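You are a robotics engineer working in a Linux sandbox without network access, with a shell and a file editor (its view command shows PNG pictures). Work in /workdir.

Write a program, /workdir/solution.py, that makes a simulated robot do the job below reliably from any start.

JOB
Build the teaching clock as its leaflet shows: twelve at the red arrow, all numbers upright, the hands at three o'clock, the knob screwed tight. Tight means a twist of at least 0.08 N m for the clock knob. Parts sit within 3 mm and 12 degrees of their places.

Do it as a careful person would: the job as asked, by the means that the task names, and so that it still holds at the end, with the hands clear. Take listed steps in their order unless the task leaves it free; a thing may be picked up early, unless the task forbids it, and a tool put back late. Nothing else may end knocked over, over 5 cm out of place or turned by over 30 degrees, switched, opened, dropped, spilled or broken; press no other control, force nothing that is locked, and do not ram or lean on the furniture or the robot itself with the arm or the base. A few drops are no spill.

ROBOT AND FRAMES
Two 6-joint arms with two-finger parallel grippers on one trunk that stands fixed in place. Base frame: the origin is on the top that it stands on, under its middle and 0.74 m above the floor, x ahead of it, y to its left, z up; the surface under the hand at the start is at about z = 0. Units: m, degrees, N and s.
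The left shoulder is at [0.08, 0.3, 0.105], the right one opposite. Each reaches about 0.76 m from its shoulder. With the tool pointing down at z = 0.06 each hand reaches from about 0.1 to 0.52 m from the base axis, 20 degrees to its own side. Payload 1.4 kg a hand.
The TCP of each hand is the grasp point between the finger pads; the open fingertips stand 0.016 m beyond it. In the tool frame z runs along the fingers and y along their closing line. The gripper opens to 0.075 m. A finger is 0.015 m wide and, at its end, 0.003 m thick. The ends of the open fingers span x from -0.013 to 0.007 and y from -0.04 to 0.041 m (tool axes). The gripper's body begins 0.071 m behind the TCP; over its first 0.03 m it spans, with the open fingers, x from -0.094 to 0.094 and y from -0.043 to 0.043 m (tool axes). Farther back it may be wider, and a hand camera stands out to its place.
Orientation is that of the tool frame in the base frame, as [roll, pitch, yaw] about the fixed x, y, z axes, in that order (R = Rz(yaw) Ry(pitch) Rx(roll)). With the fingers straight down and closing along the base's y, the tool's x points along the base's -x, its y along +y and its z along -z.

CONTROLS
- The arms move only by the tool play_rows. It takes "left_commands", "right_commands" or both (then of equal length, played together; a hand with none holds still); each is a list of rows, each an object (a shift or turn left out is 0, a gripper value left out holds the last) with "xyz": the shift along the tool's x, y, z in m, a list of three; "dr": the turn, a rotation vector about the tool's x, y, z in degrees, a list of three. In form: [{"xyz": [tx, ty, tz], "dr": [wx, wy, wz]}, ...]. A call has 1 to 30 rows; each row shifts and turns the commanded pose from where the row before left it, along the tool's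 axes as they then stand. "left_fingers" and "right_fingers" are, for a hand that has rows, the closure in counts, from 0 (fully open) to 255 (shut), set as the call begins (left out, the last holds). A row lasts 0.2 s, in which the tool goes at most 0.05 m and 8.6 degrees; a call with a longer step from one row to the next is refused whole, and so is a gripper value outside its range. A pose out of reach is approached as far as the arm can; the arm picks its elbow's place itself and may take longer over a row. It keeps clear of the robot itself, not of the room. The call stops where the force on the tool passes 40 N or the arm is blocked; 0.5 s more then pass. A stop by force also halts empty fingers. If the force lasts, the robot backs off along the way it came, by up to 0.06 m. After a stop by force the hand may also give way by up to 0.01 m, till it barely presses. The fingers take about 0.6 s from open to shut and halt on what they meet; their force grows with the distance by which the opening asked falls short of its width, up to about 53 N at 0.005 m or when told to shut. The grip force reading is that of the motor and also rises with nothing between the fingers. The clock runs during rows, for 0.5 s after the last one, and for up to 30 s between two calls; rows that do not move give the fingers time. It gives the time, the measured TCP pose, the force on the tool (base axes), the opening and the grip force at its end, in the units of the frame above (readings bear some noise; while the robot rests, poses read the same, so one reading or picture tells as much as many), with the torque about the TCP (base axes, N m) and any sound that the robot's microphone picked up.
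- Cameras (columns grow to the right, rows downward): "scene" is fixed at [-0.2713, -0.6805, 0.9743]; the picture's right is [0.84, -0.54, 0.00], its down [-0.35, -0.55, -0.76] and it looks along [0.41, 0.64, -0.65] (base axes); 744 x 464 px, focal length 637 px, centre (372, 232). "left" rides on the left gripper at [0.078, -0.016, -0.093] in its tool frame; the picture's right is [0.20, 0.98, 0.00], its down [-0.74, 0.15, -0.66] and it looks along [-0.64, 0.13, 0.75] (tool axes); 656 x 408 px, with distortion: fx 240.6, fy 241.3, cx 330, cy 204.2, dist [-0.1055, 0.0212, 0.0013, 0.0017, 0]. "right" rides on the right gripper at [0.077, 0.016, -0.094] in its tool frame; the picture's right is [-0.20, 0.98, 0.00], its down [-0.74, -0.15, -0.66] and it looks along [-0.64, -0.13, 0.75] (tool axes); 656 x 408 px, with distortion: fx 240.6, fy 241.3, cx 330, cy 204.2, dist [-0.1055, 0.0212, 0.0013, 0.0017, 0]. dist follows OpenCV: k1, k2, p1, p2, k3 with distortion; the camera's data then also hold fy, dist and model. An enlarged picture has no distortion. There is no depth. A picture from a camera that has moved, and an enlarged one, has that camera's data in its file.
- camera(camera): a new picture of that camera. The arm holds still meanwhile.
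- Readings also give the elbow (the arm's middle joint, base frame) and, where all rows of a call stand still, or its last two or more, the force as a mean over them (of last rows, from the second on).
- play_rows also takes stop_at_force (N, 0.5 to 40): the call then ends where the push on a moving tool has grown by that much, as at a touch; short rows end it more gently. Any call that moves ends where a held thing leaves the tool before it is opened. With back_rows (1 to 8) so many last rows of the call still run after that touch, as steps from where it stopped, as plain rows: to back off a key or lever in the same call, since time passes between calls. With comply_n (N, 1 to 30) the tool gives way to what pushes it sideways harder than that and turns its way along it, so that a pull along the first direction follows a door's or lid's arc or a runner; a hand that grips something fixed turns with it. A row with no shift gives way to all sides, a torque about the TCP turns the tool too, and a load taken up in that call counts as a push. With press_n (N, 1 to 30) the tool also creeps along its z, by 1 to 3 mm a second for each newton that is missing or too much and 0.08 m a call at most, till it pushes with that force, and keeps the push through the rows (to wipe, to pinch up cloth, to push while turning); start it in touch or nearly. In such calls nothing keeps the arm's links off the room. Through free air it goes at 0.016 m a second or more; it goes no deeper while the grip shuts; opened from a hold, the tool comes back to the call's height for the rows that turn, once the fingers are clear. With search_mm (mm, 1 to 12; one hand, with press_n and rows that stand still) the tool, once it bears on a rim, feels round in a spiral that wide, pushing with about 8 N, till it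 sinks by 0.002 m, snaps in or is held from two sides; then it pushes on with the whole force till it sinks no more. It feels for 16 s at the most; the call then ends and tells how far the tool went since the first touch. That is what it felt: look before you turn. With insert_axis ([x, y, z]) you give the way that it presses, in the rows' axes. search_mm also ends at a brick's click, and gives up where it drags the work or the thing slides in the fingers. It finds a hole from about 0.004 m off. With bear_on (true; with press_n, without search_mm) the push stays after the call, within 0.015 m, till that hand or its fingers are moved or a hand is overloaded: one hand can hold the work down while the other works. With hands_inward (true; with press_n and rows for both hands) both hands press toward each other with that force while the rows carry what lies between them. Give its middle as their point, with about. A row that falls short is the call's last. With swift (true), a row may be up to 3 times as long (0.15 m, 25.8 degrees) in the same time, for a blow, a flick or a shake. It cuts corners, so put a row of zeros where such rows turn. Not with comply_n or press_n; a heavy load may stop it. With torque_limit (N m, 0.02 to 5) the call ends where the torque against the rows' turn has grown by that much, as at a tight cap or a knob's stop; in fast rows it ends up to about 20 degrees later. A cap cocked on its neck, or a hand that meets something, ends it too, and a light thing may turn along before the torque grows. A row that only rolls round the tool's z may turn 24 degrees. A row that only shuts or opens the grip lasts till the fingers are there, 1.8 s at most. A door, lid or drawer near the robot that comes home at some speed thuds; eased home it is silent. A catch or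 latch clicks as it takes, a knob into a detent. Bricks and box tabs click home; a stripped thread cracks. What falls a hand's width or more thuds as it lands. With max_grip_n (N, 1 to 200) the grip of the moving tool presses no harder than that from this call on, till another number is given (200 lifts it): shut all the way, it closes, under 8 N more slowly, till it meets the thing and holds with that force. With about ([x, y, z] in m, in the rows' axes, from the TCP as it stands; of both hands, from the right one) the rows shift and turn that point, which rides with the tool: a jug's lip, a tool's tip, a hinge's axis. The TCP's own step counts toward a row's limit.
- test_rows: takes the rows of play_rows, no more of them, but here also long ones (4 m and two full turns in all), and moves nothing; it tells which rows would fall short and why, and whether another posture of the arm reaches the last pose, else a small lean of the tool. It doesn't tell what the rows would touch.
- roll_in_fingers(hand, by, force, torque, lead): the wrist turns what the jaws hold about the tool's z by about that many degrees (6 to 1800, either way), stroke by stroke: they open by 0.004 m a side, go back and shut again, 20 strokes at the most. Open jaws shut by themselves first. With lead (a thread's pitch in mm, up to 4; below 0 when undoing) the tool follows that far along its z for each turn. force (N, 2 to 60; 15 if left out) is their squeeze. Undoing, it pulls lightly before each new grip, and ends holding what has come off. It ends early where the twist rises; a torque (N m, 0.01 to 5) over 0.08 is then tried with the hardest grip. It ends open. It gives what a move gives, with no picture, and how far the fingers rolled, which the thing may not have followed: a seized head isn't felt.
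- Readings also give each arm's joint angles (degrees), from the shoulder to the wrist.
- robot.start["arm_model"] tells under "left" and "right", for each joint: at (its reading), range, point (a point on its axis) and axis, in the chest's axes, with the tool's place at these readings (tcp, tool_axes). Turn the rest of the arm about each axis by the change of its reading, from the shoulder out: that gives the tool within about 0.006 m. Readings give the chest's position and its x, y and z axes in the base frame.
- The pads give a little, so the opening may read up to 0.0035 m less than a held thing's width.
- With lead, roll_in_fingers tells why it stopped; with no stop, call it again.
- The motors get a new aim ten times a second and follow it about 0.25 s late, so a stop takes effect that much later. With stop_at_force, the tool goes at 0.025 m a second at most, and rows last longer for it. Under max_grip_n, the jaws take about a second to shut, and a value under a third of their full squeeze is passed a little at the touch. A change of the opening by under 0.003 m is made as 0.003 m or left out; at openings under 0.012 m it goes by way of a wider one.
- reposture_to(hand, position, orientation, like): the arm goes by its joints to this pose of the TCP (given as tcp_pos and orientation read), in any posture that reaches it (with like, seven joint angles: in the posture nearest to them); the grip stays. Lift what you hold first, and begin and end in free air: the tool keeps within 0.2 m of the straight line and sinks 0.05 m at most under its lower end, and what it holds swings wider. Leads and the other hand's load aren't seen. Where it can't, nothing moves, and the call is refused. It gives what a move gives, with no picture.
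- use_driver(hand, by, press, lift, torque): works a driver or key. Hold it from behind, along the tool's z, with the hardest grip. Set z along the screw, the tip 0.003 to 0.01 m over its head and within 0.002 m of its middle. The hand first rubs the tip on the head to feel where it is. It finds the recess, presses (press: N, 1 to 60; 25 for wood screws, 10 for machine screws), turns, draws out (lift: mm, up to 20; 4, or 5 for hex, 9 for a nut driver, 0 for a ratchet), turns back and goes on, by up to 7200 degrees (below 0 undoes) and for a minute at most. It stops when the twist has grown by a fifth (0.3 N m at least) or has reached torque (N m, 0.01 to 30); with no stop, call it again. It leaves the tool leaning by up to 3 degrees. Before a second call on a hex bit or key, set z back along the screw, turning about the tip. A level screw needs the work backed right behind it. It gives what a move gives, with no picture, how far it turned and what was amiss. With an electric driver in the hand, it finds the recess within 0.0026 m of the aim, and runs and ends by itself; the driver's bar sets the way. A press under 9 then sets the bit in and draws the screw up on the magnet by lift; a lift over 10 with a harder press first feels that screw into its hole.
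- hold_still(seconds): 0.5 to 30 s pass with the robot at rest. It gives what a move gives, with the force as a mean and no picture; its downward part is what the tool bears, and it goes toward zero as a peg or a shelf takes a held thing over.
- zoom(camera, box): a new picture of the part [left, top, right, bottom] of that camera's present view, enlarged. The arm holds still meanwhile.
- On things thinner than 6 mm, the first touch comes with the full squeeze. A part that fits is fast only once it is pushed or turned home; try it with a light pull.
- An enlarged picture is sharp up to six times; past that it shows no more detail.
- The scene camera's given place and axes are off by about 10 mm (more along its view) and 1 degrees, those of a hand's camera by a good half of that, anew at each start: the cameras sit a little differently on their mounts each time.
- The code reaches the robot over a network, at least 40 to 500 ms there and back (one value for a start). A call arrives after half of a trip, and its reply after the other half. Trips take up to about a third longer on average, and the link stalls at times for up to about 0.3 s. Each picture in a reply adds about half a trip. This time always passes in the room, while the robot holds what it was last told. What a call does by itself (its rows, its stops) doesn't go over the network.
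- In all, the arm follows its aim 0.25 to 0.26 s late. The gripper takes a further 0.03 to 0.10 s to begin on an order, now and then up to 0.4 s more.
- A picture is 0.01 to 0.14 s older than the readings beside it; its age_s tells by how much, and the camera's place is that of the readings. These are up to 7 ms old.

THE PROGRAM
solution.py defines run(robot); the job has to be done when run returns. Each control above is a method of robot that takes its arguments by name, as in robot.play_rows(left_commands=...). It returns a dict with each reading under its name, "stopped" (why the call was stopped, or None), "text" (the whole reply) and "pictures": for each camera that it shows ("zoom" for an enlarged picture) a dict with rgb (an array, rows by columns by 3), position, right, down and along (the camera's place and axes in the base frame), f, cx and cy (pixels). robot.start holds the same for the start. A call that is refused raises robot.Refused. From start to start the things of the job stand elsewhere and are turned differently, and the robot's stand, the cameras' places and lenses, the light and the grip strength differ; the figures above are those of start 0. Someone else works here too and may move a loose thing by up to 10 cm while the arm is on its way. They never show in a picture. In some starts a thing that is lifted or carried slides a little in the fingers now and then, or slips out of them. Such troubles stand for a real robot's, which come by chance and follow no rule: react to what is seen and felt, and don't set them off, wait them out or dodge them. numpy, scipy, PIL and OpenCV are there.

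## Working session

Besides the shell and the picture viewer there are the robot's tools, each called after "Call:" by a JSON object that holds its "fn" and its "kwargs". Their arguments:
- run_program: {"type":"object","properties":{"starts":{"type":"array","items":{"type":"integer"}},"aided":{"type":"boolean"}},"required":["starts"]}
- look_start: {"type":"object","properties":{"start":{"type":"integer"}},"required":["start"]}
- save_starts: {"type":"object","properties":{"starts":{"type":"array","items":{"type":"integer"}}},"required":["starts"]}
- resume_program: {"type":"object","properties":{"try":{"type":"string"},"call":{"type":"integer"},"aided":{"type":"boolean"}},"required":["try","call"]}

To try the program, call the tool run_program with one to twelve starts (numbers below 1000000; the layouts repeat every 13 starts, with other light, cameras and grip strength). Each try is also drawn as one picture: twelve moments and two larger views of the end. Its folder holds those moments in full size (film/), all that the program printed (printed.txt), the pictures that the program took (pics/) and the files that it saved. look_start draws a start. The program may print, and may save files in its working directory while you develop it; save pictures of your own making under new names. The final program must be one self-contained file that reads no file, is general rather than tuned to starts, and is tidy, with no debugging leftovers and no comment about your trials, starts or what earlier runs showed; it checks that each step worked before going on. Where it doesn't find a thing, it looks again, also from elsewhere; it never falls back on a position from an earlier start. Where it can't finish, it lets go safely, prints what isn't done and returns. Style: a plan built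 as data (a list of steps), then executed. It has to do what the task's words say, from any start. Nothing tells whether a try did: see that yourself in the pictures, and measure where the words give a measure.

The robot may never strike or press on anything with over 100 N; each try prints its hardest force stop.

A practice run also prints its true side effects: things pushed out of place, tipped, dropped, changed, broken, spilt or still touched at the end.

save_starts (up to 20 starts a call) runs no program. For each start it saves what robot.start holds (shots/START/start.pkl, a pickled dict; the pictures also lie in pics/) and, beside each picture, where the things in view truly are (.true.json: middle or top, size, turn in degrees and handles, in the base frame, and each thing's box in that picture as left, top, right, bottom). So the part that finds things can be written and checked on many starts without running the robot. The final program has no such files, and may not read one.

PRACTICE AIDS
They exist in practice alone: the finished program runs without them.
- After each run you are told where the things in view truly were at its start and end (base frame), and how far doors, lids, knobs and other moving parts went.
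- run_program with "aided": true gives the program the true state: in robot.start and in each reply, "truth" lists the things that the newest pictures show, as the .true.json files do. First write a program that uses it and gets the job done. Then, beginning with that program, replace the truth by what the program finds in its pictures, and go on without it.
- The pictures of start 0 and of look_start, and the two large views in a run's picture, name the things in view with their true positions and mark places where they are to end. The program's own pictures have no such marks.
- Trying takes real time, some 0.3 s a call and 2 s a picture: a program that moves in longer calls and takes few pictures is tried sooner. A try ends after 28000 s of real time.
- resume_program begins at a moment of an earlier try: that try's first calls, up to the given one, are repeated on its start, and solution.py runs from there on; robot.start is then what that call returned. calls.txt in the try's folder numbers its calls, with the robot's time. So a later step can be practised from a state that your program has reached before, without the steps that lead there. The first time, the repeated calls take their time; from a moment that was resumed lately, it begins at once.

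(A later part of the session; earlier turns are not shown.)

```bash
cd /workdir && grep -n "surprise\|news\|\.force" src/*.py dev/rec.py; awk 'length > 120 {print FILENAME": "FNR": "length}' src/*.py; cat dev/build.py; cat src/40_calibration.py src/70_grips.py
```

```text
src/40_calibration.py:86:            news = here + H @ (self.mean - state)
src/40_calibration.py:89:            state = self.mean - gain @ news
src/40_calibration.py:90:        self.surprise = news @ weight @ news
src/40_calibration.py:91:        self.news = here
src/40_calibration.py:92:        if self.surprise > 60:
src/60_hand.py:129:        self.force = np.array(reply[f"{self.name}_ft_force"])
dev/rec.py:47:spy(Surveyor,'see_board',lambda r,w,v,*a:(v.camera.name,None) if not r else (v.camera.name,'sup',r.support,r.count,'surprise',w.calibration.surprise,'board',w.calibration.errors('board')*[1000,1000,1/RAD]))
dev/rec.py:55:spy(Builder,'sight_seat',lambda r,w,h,*a:(None,) if r is None else (step_of(inv(h.load[0].seat)@r)*MM,'F',h.force))
dev/rec.py:58:spy(Hand,'glide',lambda r,h,P,*a,**k:(h.name,'miss',(h.pose[:3,3]-P[-1][:3,3])*1000,rotvec(h.pose[:3,:3]@P[-1][:3,:3].T)/RAD,'F',h.force))
src/34_parts.py: 77: 121
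src/34_parts.py: 104: 121
src/50_room.py: 159: 123
src/55_finding.py: 114: 123
src/55_finding.py: 188: 122
src/55_finding.py: 248: 128
src/65_planner.py: 40: 128
src/80_job.py: 90: 121
src/82_survey.py: 101: 121
src/82_survey.py: 130: 124
src/82_survey.py: 145: 121
src/82_survey.py: 212: 124
src/85_skills.py: 151: 123
src/85_skills.py: 188: 127
src/85_skills.py: 269: 122
src/85_skills.py: 343: 124
src/85_skills.py: 459: 128
src/90_plan.py: 26: 125
import glob,sys
s=''.join(open(f).read() for f in sorted(glob.glob('/workdir/src/*.py')))
for f in sys.argv[1:]: s+='\n\n'+open(f).read()
compile(s,'solution.py','exec'); open('/workdir/solution.py','w').write(s); print(len(s.splitlines()),'lines')


# ---------------------------------------------------------------------------
# Where the hands and the scene camera truly are, learnt from views of the board
# ---------------------------------------------------------------------------

ARM_DOUBT = np.concatenate([
    [2 * RAD] * 6, [1.5 * RAD] * 3,  # joint offsets; sag of three joints under their load
    [0.008] * 3, [0.7 * RAD] * 3,  # the foot
    [0.002] * 3, [0.7 * RAD] * 3,  # the tool on its flange
])
SCENE_DOUBT = np.array([0.012, 0.012, 0.025] + [1.2 * RAD] * 3)
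POSE_NOISE = np.array([0.0007] * 3 + [0.2 * RAD] * 3)


def bent(q, errors):
    """True joint angles at readings q."""
    upper, fore, hand = np.moveaxis(np.cumsum(q[..., 1:4], -1), -1, 0)
    wrist = 0.17 * np.sin(hand)
    elbow = wrist + 0.49 * np.sin(fore) - 0.14 * np.cos(fore)
    shoulder = elbow + 0.82 * np.sin(upper)
    true = q + errors[:6]
    true[..., 1:4] += np.stack([shoulder, elbow, wrist], -1) * errors[6:9]
    return true


def foot_error(side, errors):
    foot = frame(p=mount_of(side) * (1, 1, 0))
    return foot @ nudge(errors[9:15]) @ inv(foot)


def true_tool(side, q, errors):
    return foot_error(side, errors) @ forward(side, bent(q, errors)) @ nudge(errors[15:])


def readings_for(side, T, errors):
    """The joint readings at which the tool is truly at T."""
    true = inverse(side, inv(foot_error(side, errors)) @ T @ inv(nudge(errors[15:])))
    q = true - errors[:6]
    for _ in range(3):
        q = q + true - bent(q, errors)
    return q


class Calibration:
    """A Kalman filter over the errors of both arms and of the scene camera, and the board's place."""

    SLOTS = {"left": slice(0, 21), "right": slice(21, 42), "scene": slice(42, 48), "board": slice(48, 51)}

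    def __init__(self):
        self.mean = np.zeros(51)
        self.spread = np.diag(np.concatenate([ARM_DOUBT, ARM_DOUBT, SCENE_DOUBT, [1, 1, 1]]) ** 2)

    def errors(self, name, state=None):
        return (self.mean if state is None else state)[self.SLOTS[name]]

    @property
    def board(self):
        return flat(*self.errors("board"))

    def knows_scene(self):
        return np.diag(self.spread)[self.SLOTS["scene"]][3:].max() < (0.5 * RAD) ** 2

    def loosen_board(self, shift, angle):
        slot = self.SLOTS["board"]
        self.spread[slot, slot] += np.diag([shift, shift, angle]) ** 2

    def restart_board(self, T):
        self.mean[self.SLOTS["board"]] = T[0, 3], T[1, 3], yaw_of(T)
        self.loosen_board(0.3, 1.0)

    def update(self, pose_at, fit, anchor):
        """Takes in a fit of the board; tells whether it was believable.

        pose_at(state) is the pose of the frame that stands at anchor in the camera's frame.
        """
        def miss(state, seen=fit.pose):
            return step_of(inv(pose_at(state)) @ flat(*self.errors("board", state)) @ inv(seen) @ anchor)

        blur = np.stack([miss(self.mean, fit.pose @ p) - miss(self.mean) for p in nudge(np.eye(6) * 1e-6)], 1) / 1e-6
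        noise = blur @ np.linalg.inv(fit.information + np.eye(6)) @ blur.T + np.diag(POSE_NOISE ** 2)
        state = self.mean
        for _ in range(2):
            here = miss(state)
            H = np.stack([miss(state + d) - here for d in np.eye(51) * 1e-6], 1) / 1e-6
            news = here + H @ (self.mean - state)
            weight = np.linalg.inv(H @ self.spread @ H.T + noise)
            gain = self.spread @ H.T @ weight
            state = self.mean - gain @ news
        self.surprise = news @ weight @ news
        self.news = here
        if self.surprise > 60:
            return False
        self.mean, self.spread = state, self.spread - gain @ H @ self.spread
        self.spread = (self.spread + self.spread.T) / 2
        return True

    def take(self, pose_at, fit, anchor):
        """As update, allowing that the board may have been moved meanwhile."""
        if self.update(pose_at, fit, anchor):
            return True
        before = self.mean.copy(), self.spread.copy()
        self.restart_board(pose_at(self.mean) @ inv(anchor) @ fit.pose)
        if self.update(pose_at, fit, anchor):
            return True
        self.mean, self.spread = before
        return False


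# ---------------------------------------------------------------------------
# Ways to hold a part
# ---------------------------------------------------------------------------

PAD = np.array([-0.003, 0.0, 0.011])
TIP_CORNERS = np.array([(0.0032, 0, FINGER_END), (-0.0083, 0, FINGER_END), (-0.0285, 0, -0.01)])
LEANS = RAD * np.array([0, 10, -10, 20, -20, 28, -30, 35, 42, -42, 47, 51])
FLATTEST_PUSH = 78 * RAD
HOVER = 0.035
GRIP_PLAY, RELEASE_PLAY = 0.016, 0.007


class Grip:
    """A pose of the tool in a part's frame, the width that it closes on, and how much it is disliked."""

    def __init__(self, pose, width, cost):
        self.pose, self.width, self.cost = pose, width, cost


def is_upright(T):
    return tilt_of(T) < 20 * RAD


def levelled(T):
    return flat(T[0, 3], T[1, 3], yaw_of(T), T[2, 3]) if is_upright(T) else T


def closing_lines(shape):
    """Directions across the part along which the fingers can close, each with its cost."""
    outline = shape.outlines[0]
    if shape in POINTERS:
        return [(angle * RAD, abs(angle) / 20) for angle in (-8, 0, 8)]
    if shape.is_round:
        return [(angle * RAD, 0.0) for angle in range(0, 180, 15)]
    if len(outline) > 8:
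        return [(np.pi / 2, 0.0), (0.0, 0.8)]
    return [(np.arctan2(y, x), 0.0) for x, y in edge_normals(outline)[:len(outline) // 2]]


def grip_at(point, yaw, lean, lowest, pad=PAD):
    """The tool's pose with its pads over point and the fingers' ends at the height lowest."""
    T = tool_pose((0, 0, 0), yaw, lean)
    return shifted(T, *(point - apply(T, pad)[:2]), lowest - apply(T, TIP_CORNERS)[:, 2].min())


def knob_grip(lean):
    return grip_at(np.zeros(2), 0.0, lean, 0.0045, PAD * (0, 1, 1))


def grips_of(shape, T=np.eye(4)):
    """Ways to take a part that rests at T."""
    middle, heights = apply(T, shape.middle), apply(T, shape.corners)[:, 2]
    if not is_upright(T):
        point, lowest = middle[:2], heights.min() + max(np.ptp(heights) / 2 - 0.006, 0.001)
    else:
        point, lowest = T[:2, 3], T[2, 3] + (0.012 if shape in BLOCKS else 0.001)
    found = []
    for angle, cost in closing_lines(shape):
        x, y, z = T[:3, :2] @ heading(angle)
        width = np.ptp(shape.outlines[0] @ heading(angle))
        if abs(z) > 0.55:
            continue
        roll = frame(p=middle) @ nudge(np.arcsin(z) * unit(np.array([0, 0, 0, y, -x, 0]))) @ frame(p=-middle)
        for side in (np.pi / 2, -np.pi / 2):
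            for lean in LEANS:
                if shape is KNOB and is_upright(T):
                    pose = flat(0, 0, angle + side) @ knob_grip(lean)
                else:
                    pose = inv(T) @ roll @ grip_at(point, np.arctan2(y, x) + side, lean, lowest)
                found.append(Grip(pose, width, cost + (lean / (22 * RAD)) ** 2 + 4 * abs(z)))
    return found


def best_leans(held):
    """The leans of the tool in the order in which they leave the held part upright, with its tilts."""
    tilts = np.arccos(np.clip((tool_pose(np.zeros(3), 0.0, LEANS) @ held)[:, 2, 2], -1, 1))
    order = np.argsort(tilts)
    return LEANS[order], tilts[order]


def shun_cost(hand, q, shunned):
    """A penalty for postures near those in which something went wrong."""
    return sum(4 * np.exp(-(norm(q - failed) / 0.2) ** 2) for side, failed in shunned
               if side == hand.name and np.isfinite(failed).all())


def rake_grips(grips):
    """Which of these grips on a clock hand leave its blade standing out beyond the fingers."""
    blades = np.array([grip.pose[1, :3] for grip in grips])
    return (blades[:, 2] > 0.6) & (blades[:, 0] < 0) & (abs(blades[:, 1]) < 0.05)


def pushing_poses(random, toward, load, count):
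    """Poses of the tool, most of them leaning toward that way, with the fingers' or the rake's end on the origin."""
    lean = FLATTEST_PUSH * random.uniform(0, 1, count) ** 0.7
    poses = tool_pose(np.zeros(3), toward + 0.5 * random.normal(size=count) ** 3, lean)
    poses = poses @ frame(turn(2, random.uniform(-np.pi, np.pi, count)))
    corners = np.vstack(finger_pieces(0.0)[:2])
    end, rest = corners[corners[:, 2] > 0], corners[corners[:, 2] < 0]
    if load:
        rake, held = load
        end, rest = (apply(held, rake.corners[part]) for part in (rake.corners[:, 1] > 0.02, rake.corners[:, 1] < 0.02))
    end, rest = (points @ np.swapaxes(poses[:, :3, :3], 1, 2) for points in (end, rest))
    poses[:, :3, 3] = -lift(end[..., :2].mean(1), end[..., 2].min(1))
    return poses[rest[..., 2].min(1) > end[..., 2].min(1) + (0.001 if load else 0.005)]


def posture_cost(space, poses, shunned=()):
    """How awkward it is to work at each of these tool poses from above; infinite where it can't be done."""
    q, above = space.hand.solve(poses), space.hand.solve(flat(0, 0, 0, HOVER) @ poses)
    cost = np.full(q.shape[:-1], np.inf)
    good = usable(q) & usable(above) & (abs(q - above).max(-1) < 0.7)
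    if good.any():
        q, above = q[good], above[good]
        gap = np.minimum(space.gaps(q, ignore_other=True), space.gaps(above, ignore_other=True))
        least, ample = np.array([0.006, 0.001, 0.0005, -0.004]), np.array([0.04, 0.025, 0.005, -0.002])
        tight = np.clip((ample - gap) / (ample - least), 0, None)
        cramped = np.clip(1 - np.minimum(joint_margin(q), joint_margin(above)) / (12 * RAD), 0, 1)
        stretched = np.clip((55 * RAD - above[:, 2]) / (25 * RAD), 0, 1.5)
        tried = shun_cost(space.hand, q, shunned)
        cost[good] = np.where((tight < 1).all(-1), tight ** 2 @ (4, 3, 2, 1) + cramped + stretched + tried, np.inf)
    return cost
```

```bash
cd /workdir && cat src/30_vision.py src/32_fingers.py src/34_parts.py
```

```text
# ---------------------------------------------------------------------------
# Pictures, colours and edges
# ---------------------------------------------------------------------------

TINTS = {
    "grey": (0.0, 0.0), "wood": (0.168, 0.101), "red": (0.40, 0.012), "orange": (0.333, 0.122),
    "yellow": (0.23, 0.244), "green": (-0.152, 0.217), "blue": (-0.216, -0.2),
    "purple": (0.006, -0.204),
}


def tint(rgb):
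    """Colour without its brightness, as a point in the hue plane."""
    r, g, b = np.moveaxis(rgb, -1, 0)
    return np.stack([r - (g + b) / 2, 0.866 * (g - b)], -1) / (r + g + b + 6)[..., None]


def likeness(tints, colour):
    """From 0 to 1: how much the tints look like that paint, in light or in shade."""
    aim = np.array(TINTS[colour])
    size = norm(aim)
    along = tints @ aim / size ** 2
    hue = abs(np.arctan2(tints[..., 1] * aim[0] - tints[..., 0] * aim[1], tints @ aim)) / RAD
    if colour == "wood":
        return np.clip((along - 0.35) / 0.3, 0, 1) * np.clip((12 - hue) / 4, 0, 1)
    least, spread = {"orange": (0.52, 11), "yellow": (0.45, 11), "red": (0.35, 13)}.get(colour, (0.3, 28))
    return np.clip((along - least) / 0.25, 0, 1) * np.clip((spread - hue) / (0.4 * spread), 0, 1)


class View:
    """An undistorted picture, with the camera's pose as well as it is known."""

    def __init__(self, picture, balance=(1, 1, 1)):
        self.rgb = picture["rgb"].astype(np.float32) * np.float32(balance)
        self.f = picture["f"]
        self.centre = np.array([picture["cx"], picture["cy"]]) - 0.5
        self.size = np.array(self.rgb.shape[1::-1])
        axes = np.array([picture["right"], picture["down"], picture["along"]]).T
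        self.given = frame(Rotation.from_matrix(axes).as_matrix(), picture["position"])
        self.pose = self.given
        self.hidden = np.zeros(self.rgb.shape[:2], np.uint8)
        self.slope_maps = {}

    def pixels(self, local):
        return self.centre + self.f * local[..., :2] / np.maximum(local[..., 2:], 1e-3)

    def project(self, points):
        return self.pixels(apply(inv(self.pose), points))

    def rays(self, uv):
        return lift((np.asarray(uv) - self.centre) / self.f, 1.0) @ self.pose[:3, :3].T

    def ground(self, uv, z):
        """Where the rays through these pixels meet the level z."""
        rays, eye = self.rays(uv), self.pose[:3, 3]
        return eye + rays * ((z - eye[2]) / np.minimum(rays[..., 2], -1e-3))[..., None]

    def inside(self, uv, border=0):
        return ((uv >= border) & (uv <= self.size - 1 - border)).all(-1)

    def visible(self, uv):
        return self.inside(uv) & (self.read(uv, self.hidden) == 0)

    def read(self, uv, image=None):
        image = self.rgb if image is None else image
        count = uv.size // 2
        grid = np.zeros((count // 1024 + 1, 1024, 2), np.float32)
        grid.reshape(-1, 2)[:count] = np.clip(uv, -1e4, 1e4).reshape(-1, 2)
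        values = cv2.remap(image, grid, None, cv2.INTER_LINEAR, borderMode=cv2.BORDER_REPLICATE)
        return values.reshape((-1,) + image.shape[2:])[:count].reshape(uv.shape[:-1] + image.shape[2:])

    def hide(self, points):
        """Marks the picture as covered by the convex body with these corners."""
        local = apply(inv(self.pose), points)
        if local[:, 2].min() > 0.005:
            hull = cv2.convexHull(np.round(self.pixels(local)).astype(np.int32))
            cv2.fillConvexPoly(self.hidden, hull, 255)

    def hide_balls(self, spheres):
        local = apply(inv(self.pose), spheres[:, :3])
        ring = heading(np.arange(12) * np.pi / 6)
        for centre, radius in zip(local, spheres[:, 3]):
            if centre[2] > radius + 0.005:
                sideways = np.linalg.svd(centre[None])[2][1:]
                outline = self.pixels(centre + 1.05 * radius * ring @ sideways)
                cv2.fillConvexPoly(self.hidden, np.round(outline).astype(np.int32), 255)

    def slopes(self, blur):
        """How strongly, and which way round, the colours change at each pixel."""
        key = round(blur)
        if key not in self.slope_maps:
            smooth = cv2.GaussianBlur(any_change(self.rgb), (0, 0), max(key, 1))
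            down, right = np.gradient(smooth * 2.5 * max(key, 1), axis=(0, 1))
            change = np.stack([(right ** 2 - down ** 2).sum(2), 2 * (right * down).sum(2)], -1)
            self.slope_maps[key] = np.float32(change * (self.hidden == 0)[..., None])
        return self.slope_maps[key]

    def scale(self, point):
        """Pixels a metre at that point."""
        return self.f / apply(inv(self.pose), point)[..., 2]


class Edges:
    """Points on a thing's edges, in its own frame, all of one look.

    contrast maps colours to a value that is high inside, or to channels that may change either
    way; accept judges the colours found inside and outside; a line is a dark stroke; bulge is
    the radius of a rounded edge, and blur how vague its place is.
    """

    def __init__(self, points, outward, along, contrast, accept=None, weight=1.0, line=False, bulge=0.0, blur=1e-4):
        self.points, self.outward, self.along = points, outward, along
        self.contrast, self.accept = contrast, accept
        self.weight, self.line, self.bulge, self.blur = weight, line, bulge, blur


def level_edges(points, normals, z, *look, **more):
    outward = lift(normals, 0.0)
    return Edges(lift(points, z), outward, np.cross((0, 0, 1), outward), *look, **more)


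def find_edges(view, T, edges, reach):
    """Looks across each edge for where it truly lies; T is the thing in the camera's frame."""
    local = apply(T, edges.points)
    uv = view.pixels(local)
    along = unit(view.pixels(local + 1e-4 * edges.along @ T[:3, :3].T) - uv)
    across = along[:, ::-1] * (1, -1)
    outward = view.pixels(local + 1e-4 * edges.outward @ T[:3, :3].T) - uv
    across *= np.where((across * outward).sum(1) < 0, -1, 1)[:, None]
    scale = view.f / np.maximum(local[:, 2], 0.01)
    swell = edges.bulge * scale
    seen = (local[:, 2] > 0.02) & view.inside(uv, 5) & view.visible(uv + across * swell[:, None])
    if not seen.any():
        return None
    uv, along, across, scale, swell = uv[seen], along[seen], across[seen], scale[seen], swell[seen]
    pitch = np.maximum(np.maximum(reach * scale / 14, 0.00012 * scale), 0.7)
    half = int(np.clip(np.ceil((reach * scale / pitch).max()), 2, 14))
    steps = np.arange(-half - 5, half + 6)
    line = uv[:, None] + across[:, None] * (swell[:, None] + pitch[:, None] * steps)[..., None]
    colours = sum(view.read(line + along[:, None] * (k * pitch)[:, None, None]) for k in (-1.2, 0, 1.2)) / 3
    value = edges.contrast(colours)
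    kernel = [1, 1, 0, -1, -2, -1, 0, 1, 1] if edges.line else [1, 1, 0.7, 0, -0.7, -1, -1]
    response = ndimage.correlate1d(value, np.array(kernel) / 2.7, axis=1)[:, 5:-5]
    if response.ndim == 3:
        response = np.log1p(norm(response))
    best = np.argmax(response * (1 - 0.4 * (steps[5:-5] / half) ** 2), 1)
    rows = np.arange(len(uv))
    window = best[:, None] + np.arange(11)
    near = colours[rows[:, None], window]
    inner, outer = near[:, :2].mean(1), near[:, -2:].mean(1)
    if edges.line:
        depth = np.maximum((inner + outer).sum(1)[:, None] / 2 - near[:, 1:-1].sum(2), 0) ** 2
        fine = depth @ np.arange(-4, 5) / (depth.sum(1) + 1e-6)
    else:
        step = inner - outer
        share = ((near[:, 2:-2] - outer[:, None]) * step[:, None]).sum(2) / ((step ** 2).sum(1)[:, None] + 1e-6)
        fine = np.clip(share, -0.3, 1.3).sum(1) - 3.5
    offset = pitch * (steps[5 + best] + fine)
    good = (response[rows, best] > 0.3) & (abs(fine) < 2) & view.visible(line[rows[:, None], window]).all(1)
    if edges.accept:
        good &= edges.accept(inner, outer)
    return {"points": edges.points[seen], "across": across, "scale": scale, "good": good,
            "at": (uv * across).sum(1) + offset, "weight": np.full(len(uv), edges.weight),
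            "noise": np.maximum(0.4, edges.blur * scale)}


class Fit:
    """A thing's pose in the camera's frame, with its information matrix and its support."""

    def __init__(self, pose, information, support, count, scatter):
        self.pose, self.information = pose, information
        self.support, self.count, self.scatter = support, count, scatter


def fit_pose(view, model, T, reaches, prior=None, worth=40):
    """Pulls the model's edges onto those in the picture.

    T is the thing in the camera's frame; prior(T) gives further residuals, in units of
    their own uncertainty; all edge points together count as worth independent ones.
    """
    probes = nudge(np.eye(6) * 1e-5)
    for reach in reaches:
        found = [find_edges(view, T, e, reach) for e in model(inv(T)[:3, 3], reach) if len(e.points)]
        found = [f for f in found if f]
        if not found:
            return None
        data = {key: np.concatenate([f[key] for f in found]) for key in found[0]}
        expected = data["weight"].sum()
        if data["good"].sum() < 12:
            return None
        data = {key: values[data["good"]] for key, values in data.items()}
        noise = data["noise"]
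        limit = np.maximum(0.8 * reach * data["scale"], 3 * noise)
        trust = data["weight"] * min(1.0, worth / data["weight"].sum()) / np.maximum(noise, limit / 8) ** 2

        def misses(pose):
            return (view.pixels(apply(pose, data["points"])) * data["across"]).sum(1) - data["at"]

        for attempt in range(5):
            miss = misses(T)
            J = np.stack([misses(T @ p) - miss for p in probes], 1) / 1e-5
            cut = np.maximum(limit * (1.6 - 0.25 * attempt), 3 * noise)
            w = trust * np.maximum(1 - (miss / cut) ** 2, 0) ** 2
            information = J.T @ (w[:, None] * J)
            H, g = information + np.diag([1e2] * 3 + [1.0] * 3), J.T @ (w * miss)
            if prior:
                extra = prior(T)
                K = np.stack([prior(T @ p) - extra for p in probes], 1) / 1e-5
                H, g = H + K.T @ K, g + K.T @ extra
            T = T @ nudge(-np.linalg.solve(H, g))
    miss = misses(T)
    close = abs(miss) < 3 * noise
    scatter = np.sqrt(np.mean((miss[close] / data["scale"][close]) ** 2)) if close.any() else 1.0
    return Fit(T, information, data["weight"][close].sum() / expected, int(close.sum()), scatter)


def near_pose(expected, shift, angle):
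    """A prior that holds a pose near the expected one (tolerances along its own axes)."""
    back = inv(expected)
    tolerance = np.concatenate([np.broadcast_to(shift, 3), np.broadcast_to(angle, 3)])
    return lambda T: step_of(back @ T) / tolerance


def brightness(colours):
    """Log brightness, scaled so that a clear step is about 1."""
    return np.log(colours.sum(-1) + 20) / 0.35


def any_change(colours):
    return np.log(colours + 15) / 0.25


def is_plain(colours):
    return norm(tint(colours)) < 0.08


def is_wood(colours):
    return likeness(tint(colours), "wood") > 0.5


# ---------------------------------------------------------------------------
# The board in a picture
# ---------------------------------------------------------------------------

def woodness(colours):
    return np.clip(tint(colours) @ TINTS["wood"] / norm(TINTS["wood"]) ** 2, 0, 1.2)


def board_model(empty):
    """Edges of the board, with the pockets of the numbers in empty."""
    def paper(inner, outer):
        return is_plain(inner) & is_plain(outer)

    def ticks(radius, directions):
        return level_edges(radius * directions, directions[:, ::-1] * (1, -1), DIAL_TOP,
                           lambda c: 2 * brightness(c), paper, line=True, weight=2.0)

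    around = heading(np.arange(180) * 2 * RAD)
    minutes = heading(np.arange(60) * 6 * RAD)
    hours = np.delete(minutes[::5], 3, 0)
    dial = level_edges(DIAL_RADIUS * around, around, DIAL_TOP, lambda c: -woodness(c),
                       lambda a, b: is_plain(a) & is_wood(b) & (a.sum(1) > b.sum(1)))
    arrow = level_edges(*samples(ARROW, 0.002, 0.002), DIAL_TOP, lambda c: likeness(tint(c), "red"),
                        lambda a, b: is_plain(b))
    fixed = [dial, arrow, ticks(0.0595, hours), ticks(0.061, hours)]
    walls, facing = np.zeros((0, 2)), np.zeros((0, 2))
    for number in empty:
        points, normals = samples(grown(OUTLINES[BLOCK_SHAPES[number - 1]], POCKET_PLAY), 0.004, 0.002)
        walls, facing = np.vstack([walls, points + pocket_centre(number)]), np.vstack([facing, normals])

    def model(eye, reach):
        away = ((eye[:2] - BOARD_RADIUS * around) * around).sum(1) < 0
        rim = level_edges(BOARD_RADIUS * around, around, np.where(away, BOARD_TOP - BOARD_BEVEL, BOARD_BEVEL),
                          woodness, lambda a, b: is_wood(a) & is_plain(b), weight=0.4)
        shown = ((walls - eye[:2]) * facing).sum(1) > 0.2 * eye[2]
        pockets = level_edges(walls[shown], facing[shown], BOARD_TOP - BOARD_BEVEL, lambda c: -2 * brightness(c),
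                              lambda a, b: is_wood(a) & is_wood(b), weight=0.6)
        return fixed + [rim, pockets] + ([ticks(0.0642, minutes)] if reach < 0.0025 else [])
    return model


# ---------------------------------------------------------------------------
# Silhouettes, and the fingers in a hand's own picture
# ---------------------------------------------------------------------------

FULL_OPENING, FINGER_END = 0.075, 0.016
FINGER_SECTIONS = [  # z, far x, near x, inner y, outer y
    (0.016, -0.0083, 0.0032, 0.0, 0.0028),
    (-0.010, -0.0285, 0.0035, 0.0, 0.0077),
    (-0.050, -0.0380, 0.0040, 0.002, 0.0247),
    (-0.072, -0.0490, 0.0040, 0.002, 0.0247),
]


def finger_pieces(opening):
    """Convex pieces of both fingers in the tool's frame, from the tips up."""
    rings = [np.array([(near, inner, z), (near, outer, z), (far, 0.002, z), (far, 0.0, z)])
             for z, far, near, inner, outer in FINGER_SECTIONS]
    return [(np.vstack(pair) + (0, opening / 2, 0)) * (1, side, 1)
            for pair in zip(rings, rings[1:]) for side in (1, -1)]


def prism(outline, bottom, top):
    return np.vstack([lift(outline, bottom), lift(outline, top)])


def silhouette(pieces, eye, spacing, inset=0.0, drawn=None):
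    """Points on the outline of a body of convex pieces as seen from eye, with their directions."""
    ahead = unit(np.vstack(pieces).mean(0) - eye)
    right = unit(np.cross(ahead, (0.3, 0.9, 0.1)))
    axes = np.stack([right, np.cross(ahead, right)], 1)

    def seen(points):
        return (points - eye) @ axes / np.maximum((points - eye) @ ahead, 1e-3)[:, None]

    rims = [p[cv2.convexHull(np.float32(1e3 * seen(p)), returnPoints=False)[:, 0]] for p in pieces]
    found = []
    for rim in rims[:drawn]:
        sides = np.roll(rim, -1, 0) - rim
        length = norm(sides)
        total = np.concatenate([[0], np.cumsum(length)])
        at = np.arange(spacing / 2, total[-1], spacing)
        side = np.searchsorted(total, at) - 1
        run = at - total[side]
        along = unit(sides)[side]
        points = rim[side] + along * run[:, None]
        keep = (length[side] < 6 * inset) | ((run > inset) & (run < length[side] - inset))
        for other in rims:
            if other is not rim:
                corners = seen(other)
                beyond = ((seen(points)[:, None] - corners) * edge_normals(corners)).sum(2).max(1)
                keep &= beyond > inset / norm(points - eye)
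        outward = unit(np.cross(along, points - eye))
        found.append(np.stack([points, outward, along])[:, keep])
    return np.concatenate(found, 1)


def finger_model(opening):
    pieces = finger_pieces(opening)

    def model(eye, reach):
        points, outward, along = silhouette(pieces, eye, 0.001, 0.0001, drawn=4)
        bands = [(points[:, 2] > 0.015, 3.0), ((points[:, 2] <= 0.015) & (points[:, 2] > -0.008), 1.0),
                 ((points[:, 2] < -0.014) & (points[:, 2] > -0.035), 0.15)]
        return [Edges(points[band], outward[band], along[band], lambda c: -brightness(c), weight=weight)
                for band, weight in bands]
    return model


def find_fingers(view, expected, opening):
    """The tool's pose in the frame of its camera, from the outline of the fingers."""
    model = finger_model(opening)
    points, outward, _ = silhouette(finger_pieces(opening), inv(expected)[:3, 3], 0.002, 0.0001, drawn=4)
    keep = points[:, 2] > -0.035
    inside, outside = (apply(expected, points[keep] + k * outward[keep]) for k in (-0.001, 0.0012))
    light = cv2.GaussianBlur(brightness(view.rgb), (0, 0), 0.0005 * view.f / expected[2, 3])
    across, deep = np.arange(-0.016, 0.0161, 0.001), np.arange(-0.028, 0.0281, 0.002)
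    shifts = np.stack(np.meshgrid(across, across, deep), -1).reshape(-1, 1, 3)
    step = view.read(view.pixels(outside + shifts), light) - view.read(view.pixels(inside + shifts), light)
    start = shifted(expected, *shifts[np.clip(step, -0.5, 1).sum(1).argmax(), 0])
    return fit_pose(view, model, start, [0.002, 0.001, 0.0006], near_pose(start, 0.005, 0.15 * RAD))


# ---------------------------------------------------------------------------
# The parts, and how they are told apart and located in a picture
# ---------------------------------------------------------------------------

def beyond(points, outline):
    """How far the points lie outside a convex outline."""
    return ((points[..., None, :] - outline) * edge_normals(outline)).sum(-1).max(-1)


class Shape:
    """A kind of part: upright convex prisms on z = 0, with a colour and a seat on the board."""

    clear_support = 0.75  # from this on, a held part is where it was in the fingers
    slide_margin = 0.15  # by this much another place in the fingers has to fit better

    def __init__(self, name, colour, outlines, height, seat, rounding, numeral=()):
        self.name, self.colour, self.outlines, self.height = name, colour, outlines, height
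        self.seat, self.rounding = seat, rounding
        self.pieces = [prism(o, 0, height) for o in outlines]
        self.corners = np.vstack(self.pieces)
        self.middle = (self.corners.min(0) + self.corners.max(0)) / 2
        self.radius = norm(self.corners - self.middle).max()
        self.numeral = [np.array(stroke.split(), float).reshape(-1, 2) * 1e-4 for stroke in numeral]
        self.is_round = np.ptp(norm(outlines[-1])) < 1e-6 and len(outlines[-1]) > 8
        self.symmetry = 1 if not numeral else 24 if self.is_round else self.turns_that_fit(outlines[0])
        self.ink = -1 if colour == "yellow" else 1
        rim = []
        for outline in outlines:
            points, normals = samples(outline, 0.0012, 0.0008)
            free = np.all([beyond(points, o) > 0.001 for o in outlines if o is not outline] + [points[:, 0] < 1], 0)
            rim.append(np.stack([points - rounding * normals, normals])[:, free])
        self.rim, self.normals = np.concatenate(rim, 1)
        self.uprights = [corner for o in outlines if len(o) <= 6
                         for corner in zip(grown(o, -0.3 * rounding), np.roll(edge_normals(o), 1, 0), edge_normals(o))
                         if norm(corner[0]) > 0.012]

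    @staticmethod
    def turns_that_fit(outline):
        return max(n for n in (1, 2, 4, 6) if beyond(outline @ turn(2, 2 * np.pi / n)[:2, :2], outline).max() < 1e-4)

    def paint(self, colours):
        return likeness(tint(colours), self.colour)

    def model(self, eye, reach):
        """The edges that show from the eye; from below they are those of its mirror image, without the number."""
        if eye[2] > self.height / 2:
            return self.edges_from_above(eye, reach, self.numeral)
        every = self.edges_from_above(eye * (1, 1, -1) + (0, 0, self.height), reach, [])
        for edges in every:
            edges.points = edges.points * (1, 1, -1) + (0, 0, self.height)
        return every

    def edges_from_above(self, eye, reach, numeral):
        """From afar the outline of the paint; from near by every edge, as glare and shade spoil the colour."""
        def against_background(inner, outer):
            return (self.paint(inner) > 0.5) & (self.paint(outer) < 0.5)

        def painted(inner, outer):
            return (self.paint(inner) > 0.3) & (self.paint(outer) < 0.8)

        def in_view(points):
            at_top = points[:, :2] + (eye - points)[:, :2] * (top - points[:, 2:]) / max(eye[2], 2 * top)
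            return np.all([beyond(at_top, outline) > -r for outline in self.outlines], 0)

        r, top = self.rounding, self.height - self.rounding
        facing = (unit(eye - lift(self.rim, top))[:, :2] * self.normals).sum(1)
        overlook = unit(eye - (0, 0, top))[2]
        far, near = facing < 0, facing > 0.06
        foot = (facing > 0.2 * (reach < 0.003)) & in_view(lift(self.rim + r * self.normals, r))
        if reach >= 0.003:
            return [level_edges(self.rim[side], self.normals[side], z, self.paint, against_background, bulge=r)
                    for side, z in ((far, top), (foot, r))]
        face = np.clip(overlook / 0.3, 0, 1)
        edges = [
            level_edges(self.rim[far], self.normals[far], top, any_change, bulge=r, weight=max(face, 0.01), blur=1.5e-4),
            level_edges(self.rim[foot], self.normals[foot], r, any_change, painted, bulge=r, blur=1.5e-4),
            level_edges(self.rim[near] + 0.7 * r * self.normals[near], self.normals[near], top + 0.7 * r,
                        any_change, weight=0.6 if self.numeral else 0.25, blur=3e-4),
        ]
        for corner, before, after in self.uprights:
            points = lift(np.tile(corner, (int(self.height / 0.0012) - 2, 1)), 0.0)
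            points[:, 2] = np.linspace(0.002, self.height - 0.002, len(points))
            shown = np.array([before, after]) @ unit(eye - points.mean(0))[:2]
            if shown.max() > 0.2 and abs(shown).min() > 0.03:
                points = points[in_view(points + lift(2 * r * unit(before + after), 0))]
                outward = np.tile(lift(unit(before + after), 0), (len(points), 1))
                upward = np.tile((0, 0, 1), (len(points), 1))
                edges.append(Edges(points, outward, upward, any_change, weight=0.5, blur=3e-4))
        if numeral and face > 0:
            points, normals = map(np.vstack, zip(*[samples(s, 0.001, 0.0003) for s in numeral]))
            edges.append(level_edges(points, normals, self.height + 0.0005, lambda c: 2 * self.ink * brightness(c),
                                     weight=0.4 * face, blur=1.5e-4))
        return edges


class Pointer(Shape):
    """A clock hand: a hub with a hole, and a blade whose tip shows best how it is tilted."""

    clear_support, slide_margin = 0.85, 0.07

    def __init__(self, name, colour, length, seat):
        blade = np.array([(0.0065, 0), (0.0065, length - 0.0117), (0, length), (-0.0065, length - 0.0117), (-0.0065, 0)])
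        super().__init__(name, colour, [ellipse(0.0128, 0.0128), blade], 0.01, seat, 0.0002)
        self.length = length
        repeats = np.where(self.rim[:, 1] > length - 0.0117, 3, 1)
        self.rim, self.normals = np.repeat(self.rim, repeats, 0), np.repeat(self.normals, repeats, 0)

    def paint(self, colours):
        """Its narrow sides are seen at a slant, and look paler than its face."""
        return likeness(1.8 * tint(colours), self.colour)

    def edges_from_above(self, eye, reach, numeral):
        edges = super().edges_from_above(eye, reach, numeral)
        if reach < 0.003 and unit(eye)[2] > 0.5:
            around, bore = heading(np.arange(24) * 15 * RAD), 0.0043
            bottom, top = 0.0008, self.height - 0.0008
            lit = around[norm(bore * around + eye[:2] * (top - bottom) / eye[2]) < bore]
            edges += [level_edges(bore * around, around, top, any_change, weight=0.6, blur=2e-4),
                      level_edges(bore * lit, lit, bottom, any_change, blur=1.5e-4)]
        return edges


class Knob(Shape):
    """Pale and fluted, with a flat disc on top."""

    clear_support, slide_margin = 0.6, 0.25

    def model(self, eye, reach):
        around, top = heading(np.arange(48) * 7.5 * RAD), 0.0117
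        body = np.vstack([prism(0.0131 * around, 0, 0.0128), lift(top * around, self.height)])
        outline = silhouette([body], eye, 0.0012)
        if reach >= 0.003:
            return [Edges(*outline, lambda c: 2 * brightness(c), lambda a, b: is_plain(a))]
        near = around[around @ unit(eye)[:2] > -0.2]
        return [Edges(*outline, any_change, lambda a, b: is_plain(a), blur=2.5e-4),
                level_edges(top * near, near, self.height, lambda c: 3 * brightness(c), weight=0.5, blur=1.5e-4)]


def block(number):
    seat = flat(*pocket_centre(number), 0, POCKET_FLOOR)
    return Shape(f"block {number}", BLOCK_COLOURS[number - 1], [OUTLINES[BLOCK_SHAPES[number - 1]]],
                 0.025, seat, 0.0006, NUMERALS.get(number, ()))


BLOCKS = [block(number) for number in range(1, 13)]
HOUR_HAND = Pointer("hour hand", "red", 0.044, flat(0, 0, -np.pi / 2, DIAL_TOP))
MINUTE_HAND = Pointer("minute hand", "blue", 0.065, flat(0, 0, 0, DIAL_TOP + 0.01))
KNOB = Knob("knob", "grey", [ellipse(0.0135, 0.0135)], 0.015, flat(0, 0, 0, DIAL_TOP + 0.021), 0.0005)
POINTERS = [HOUR_HAND, MINUTE_HAND]
SHAPES = BLOCKS + POINTERS + [KNOB]
```

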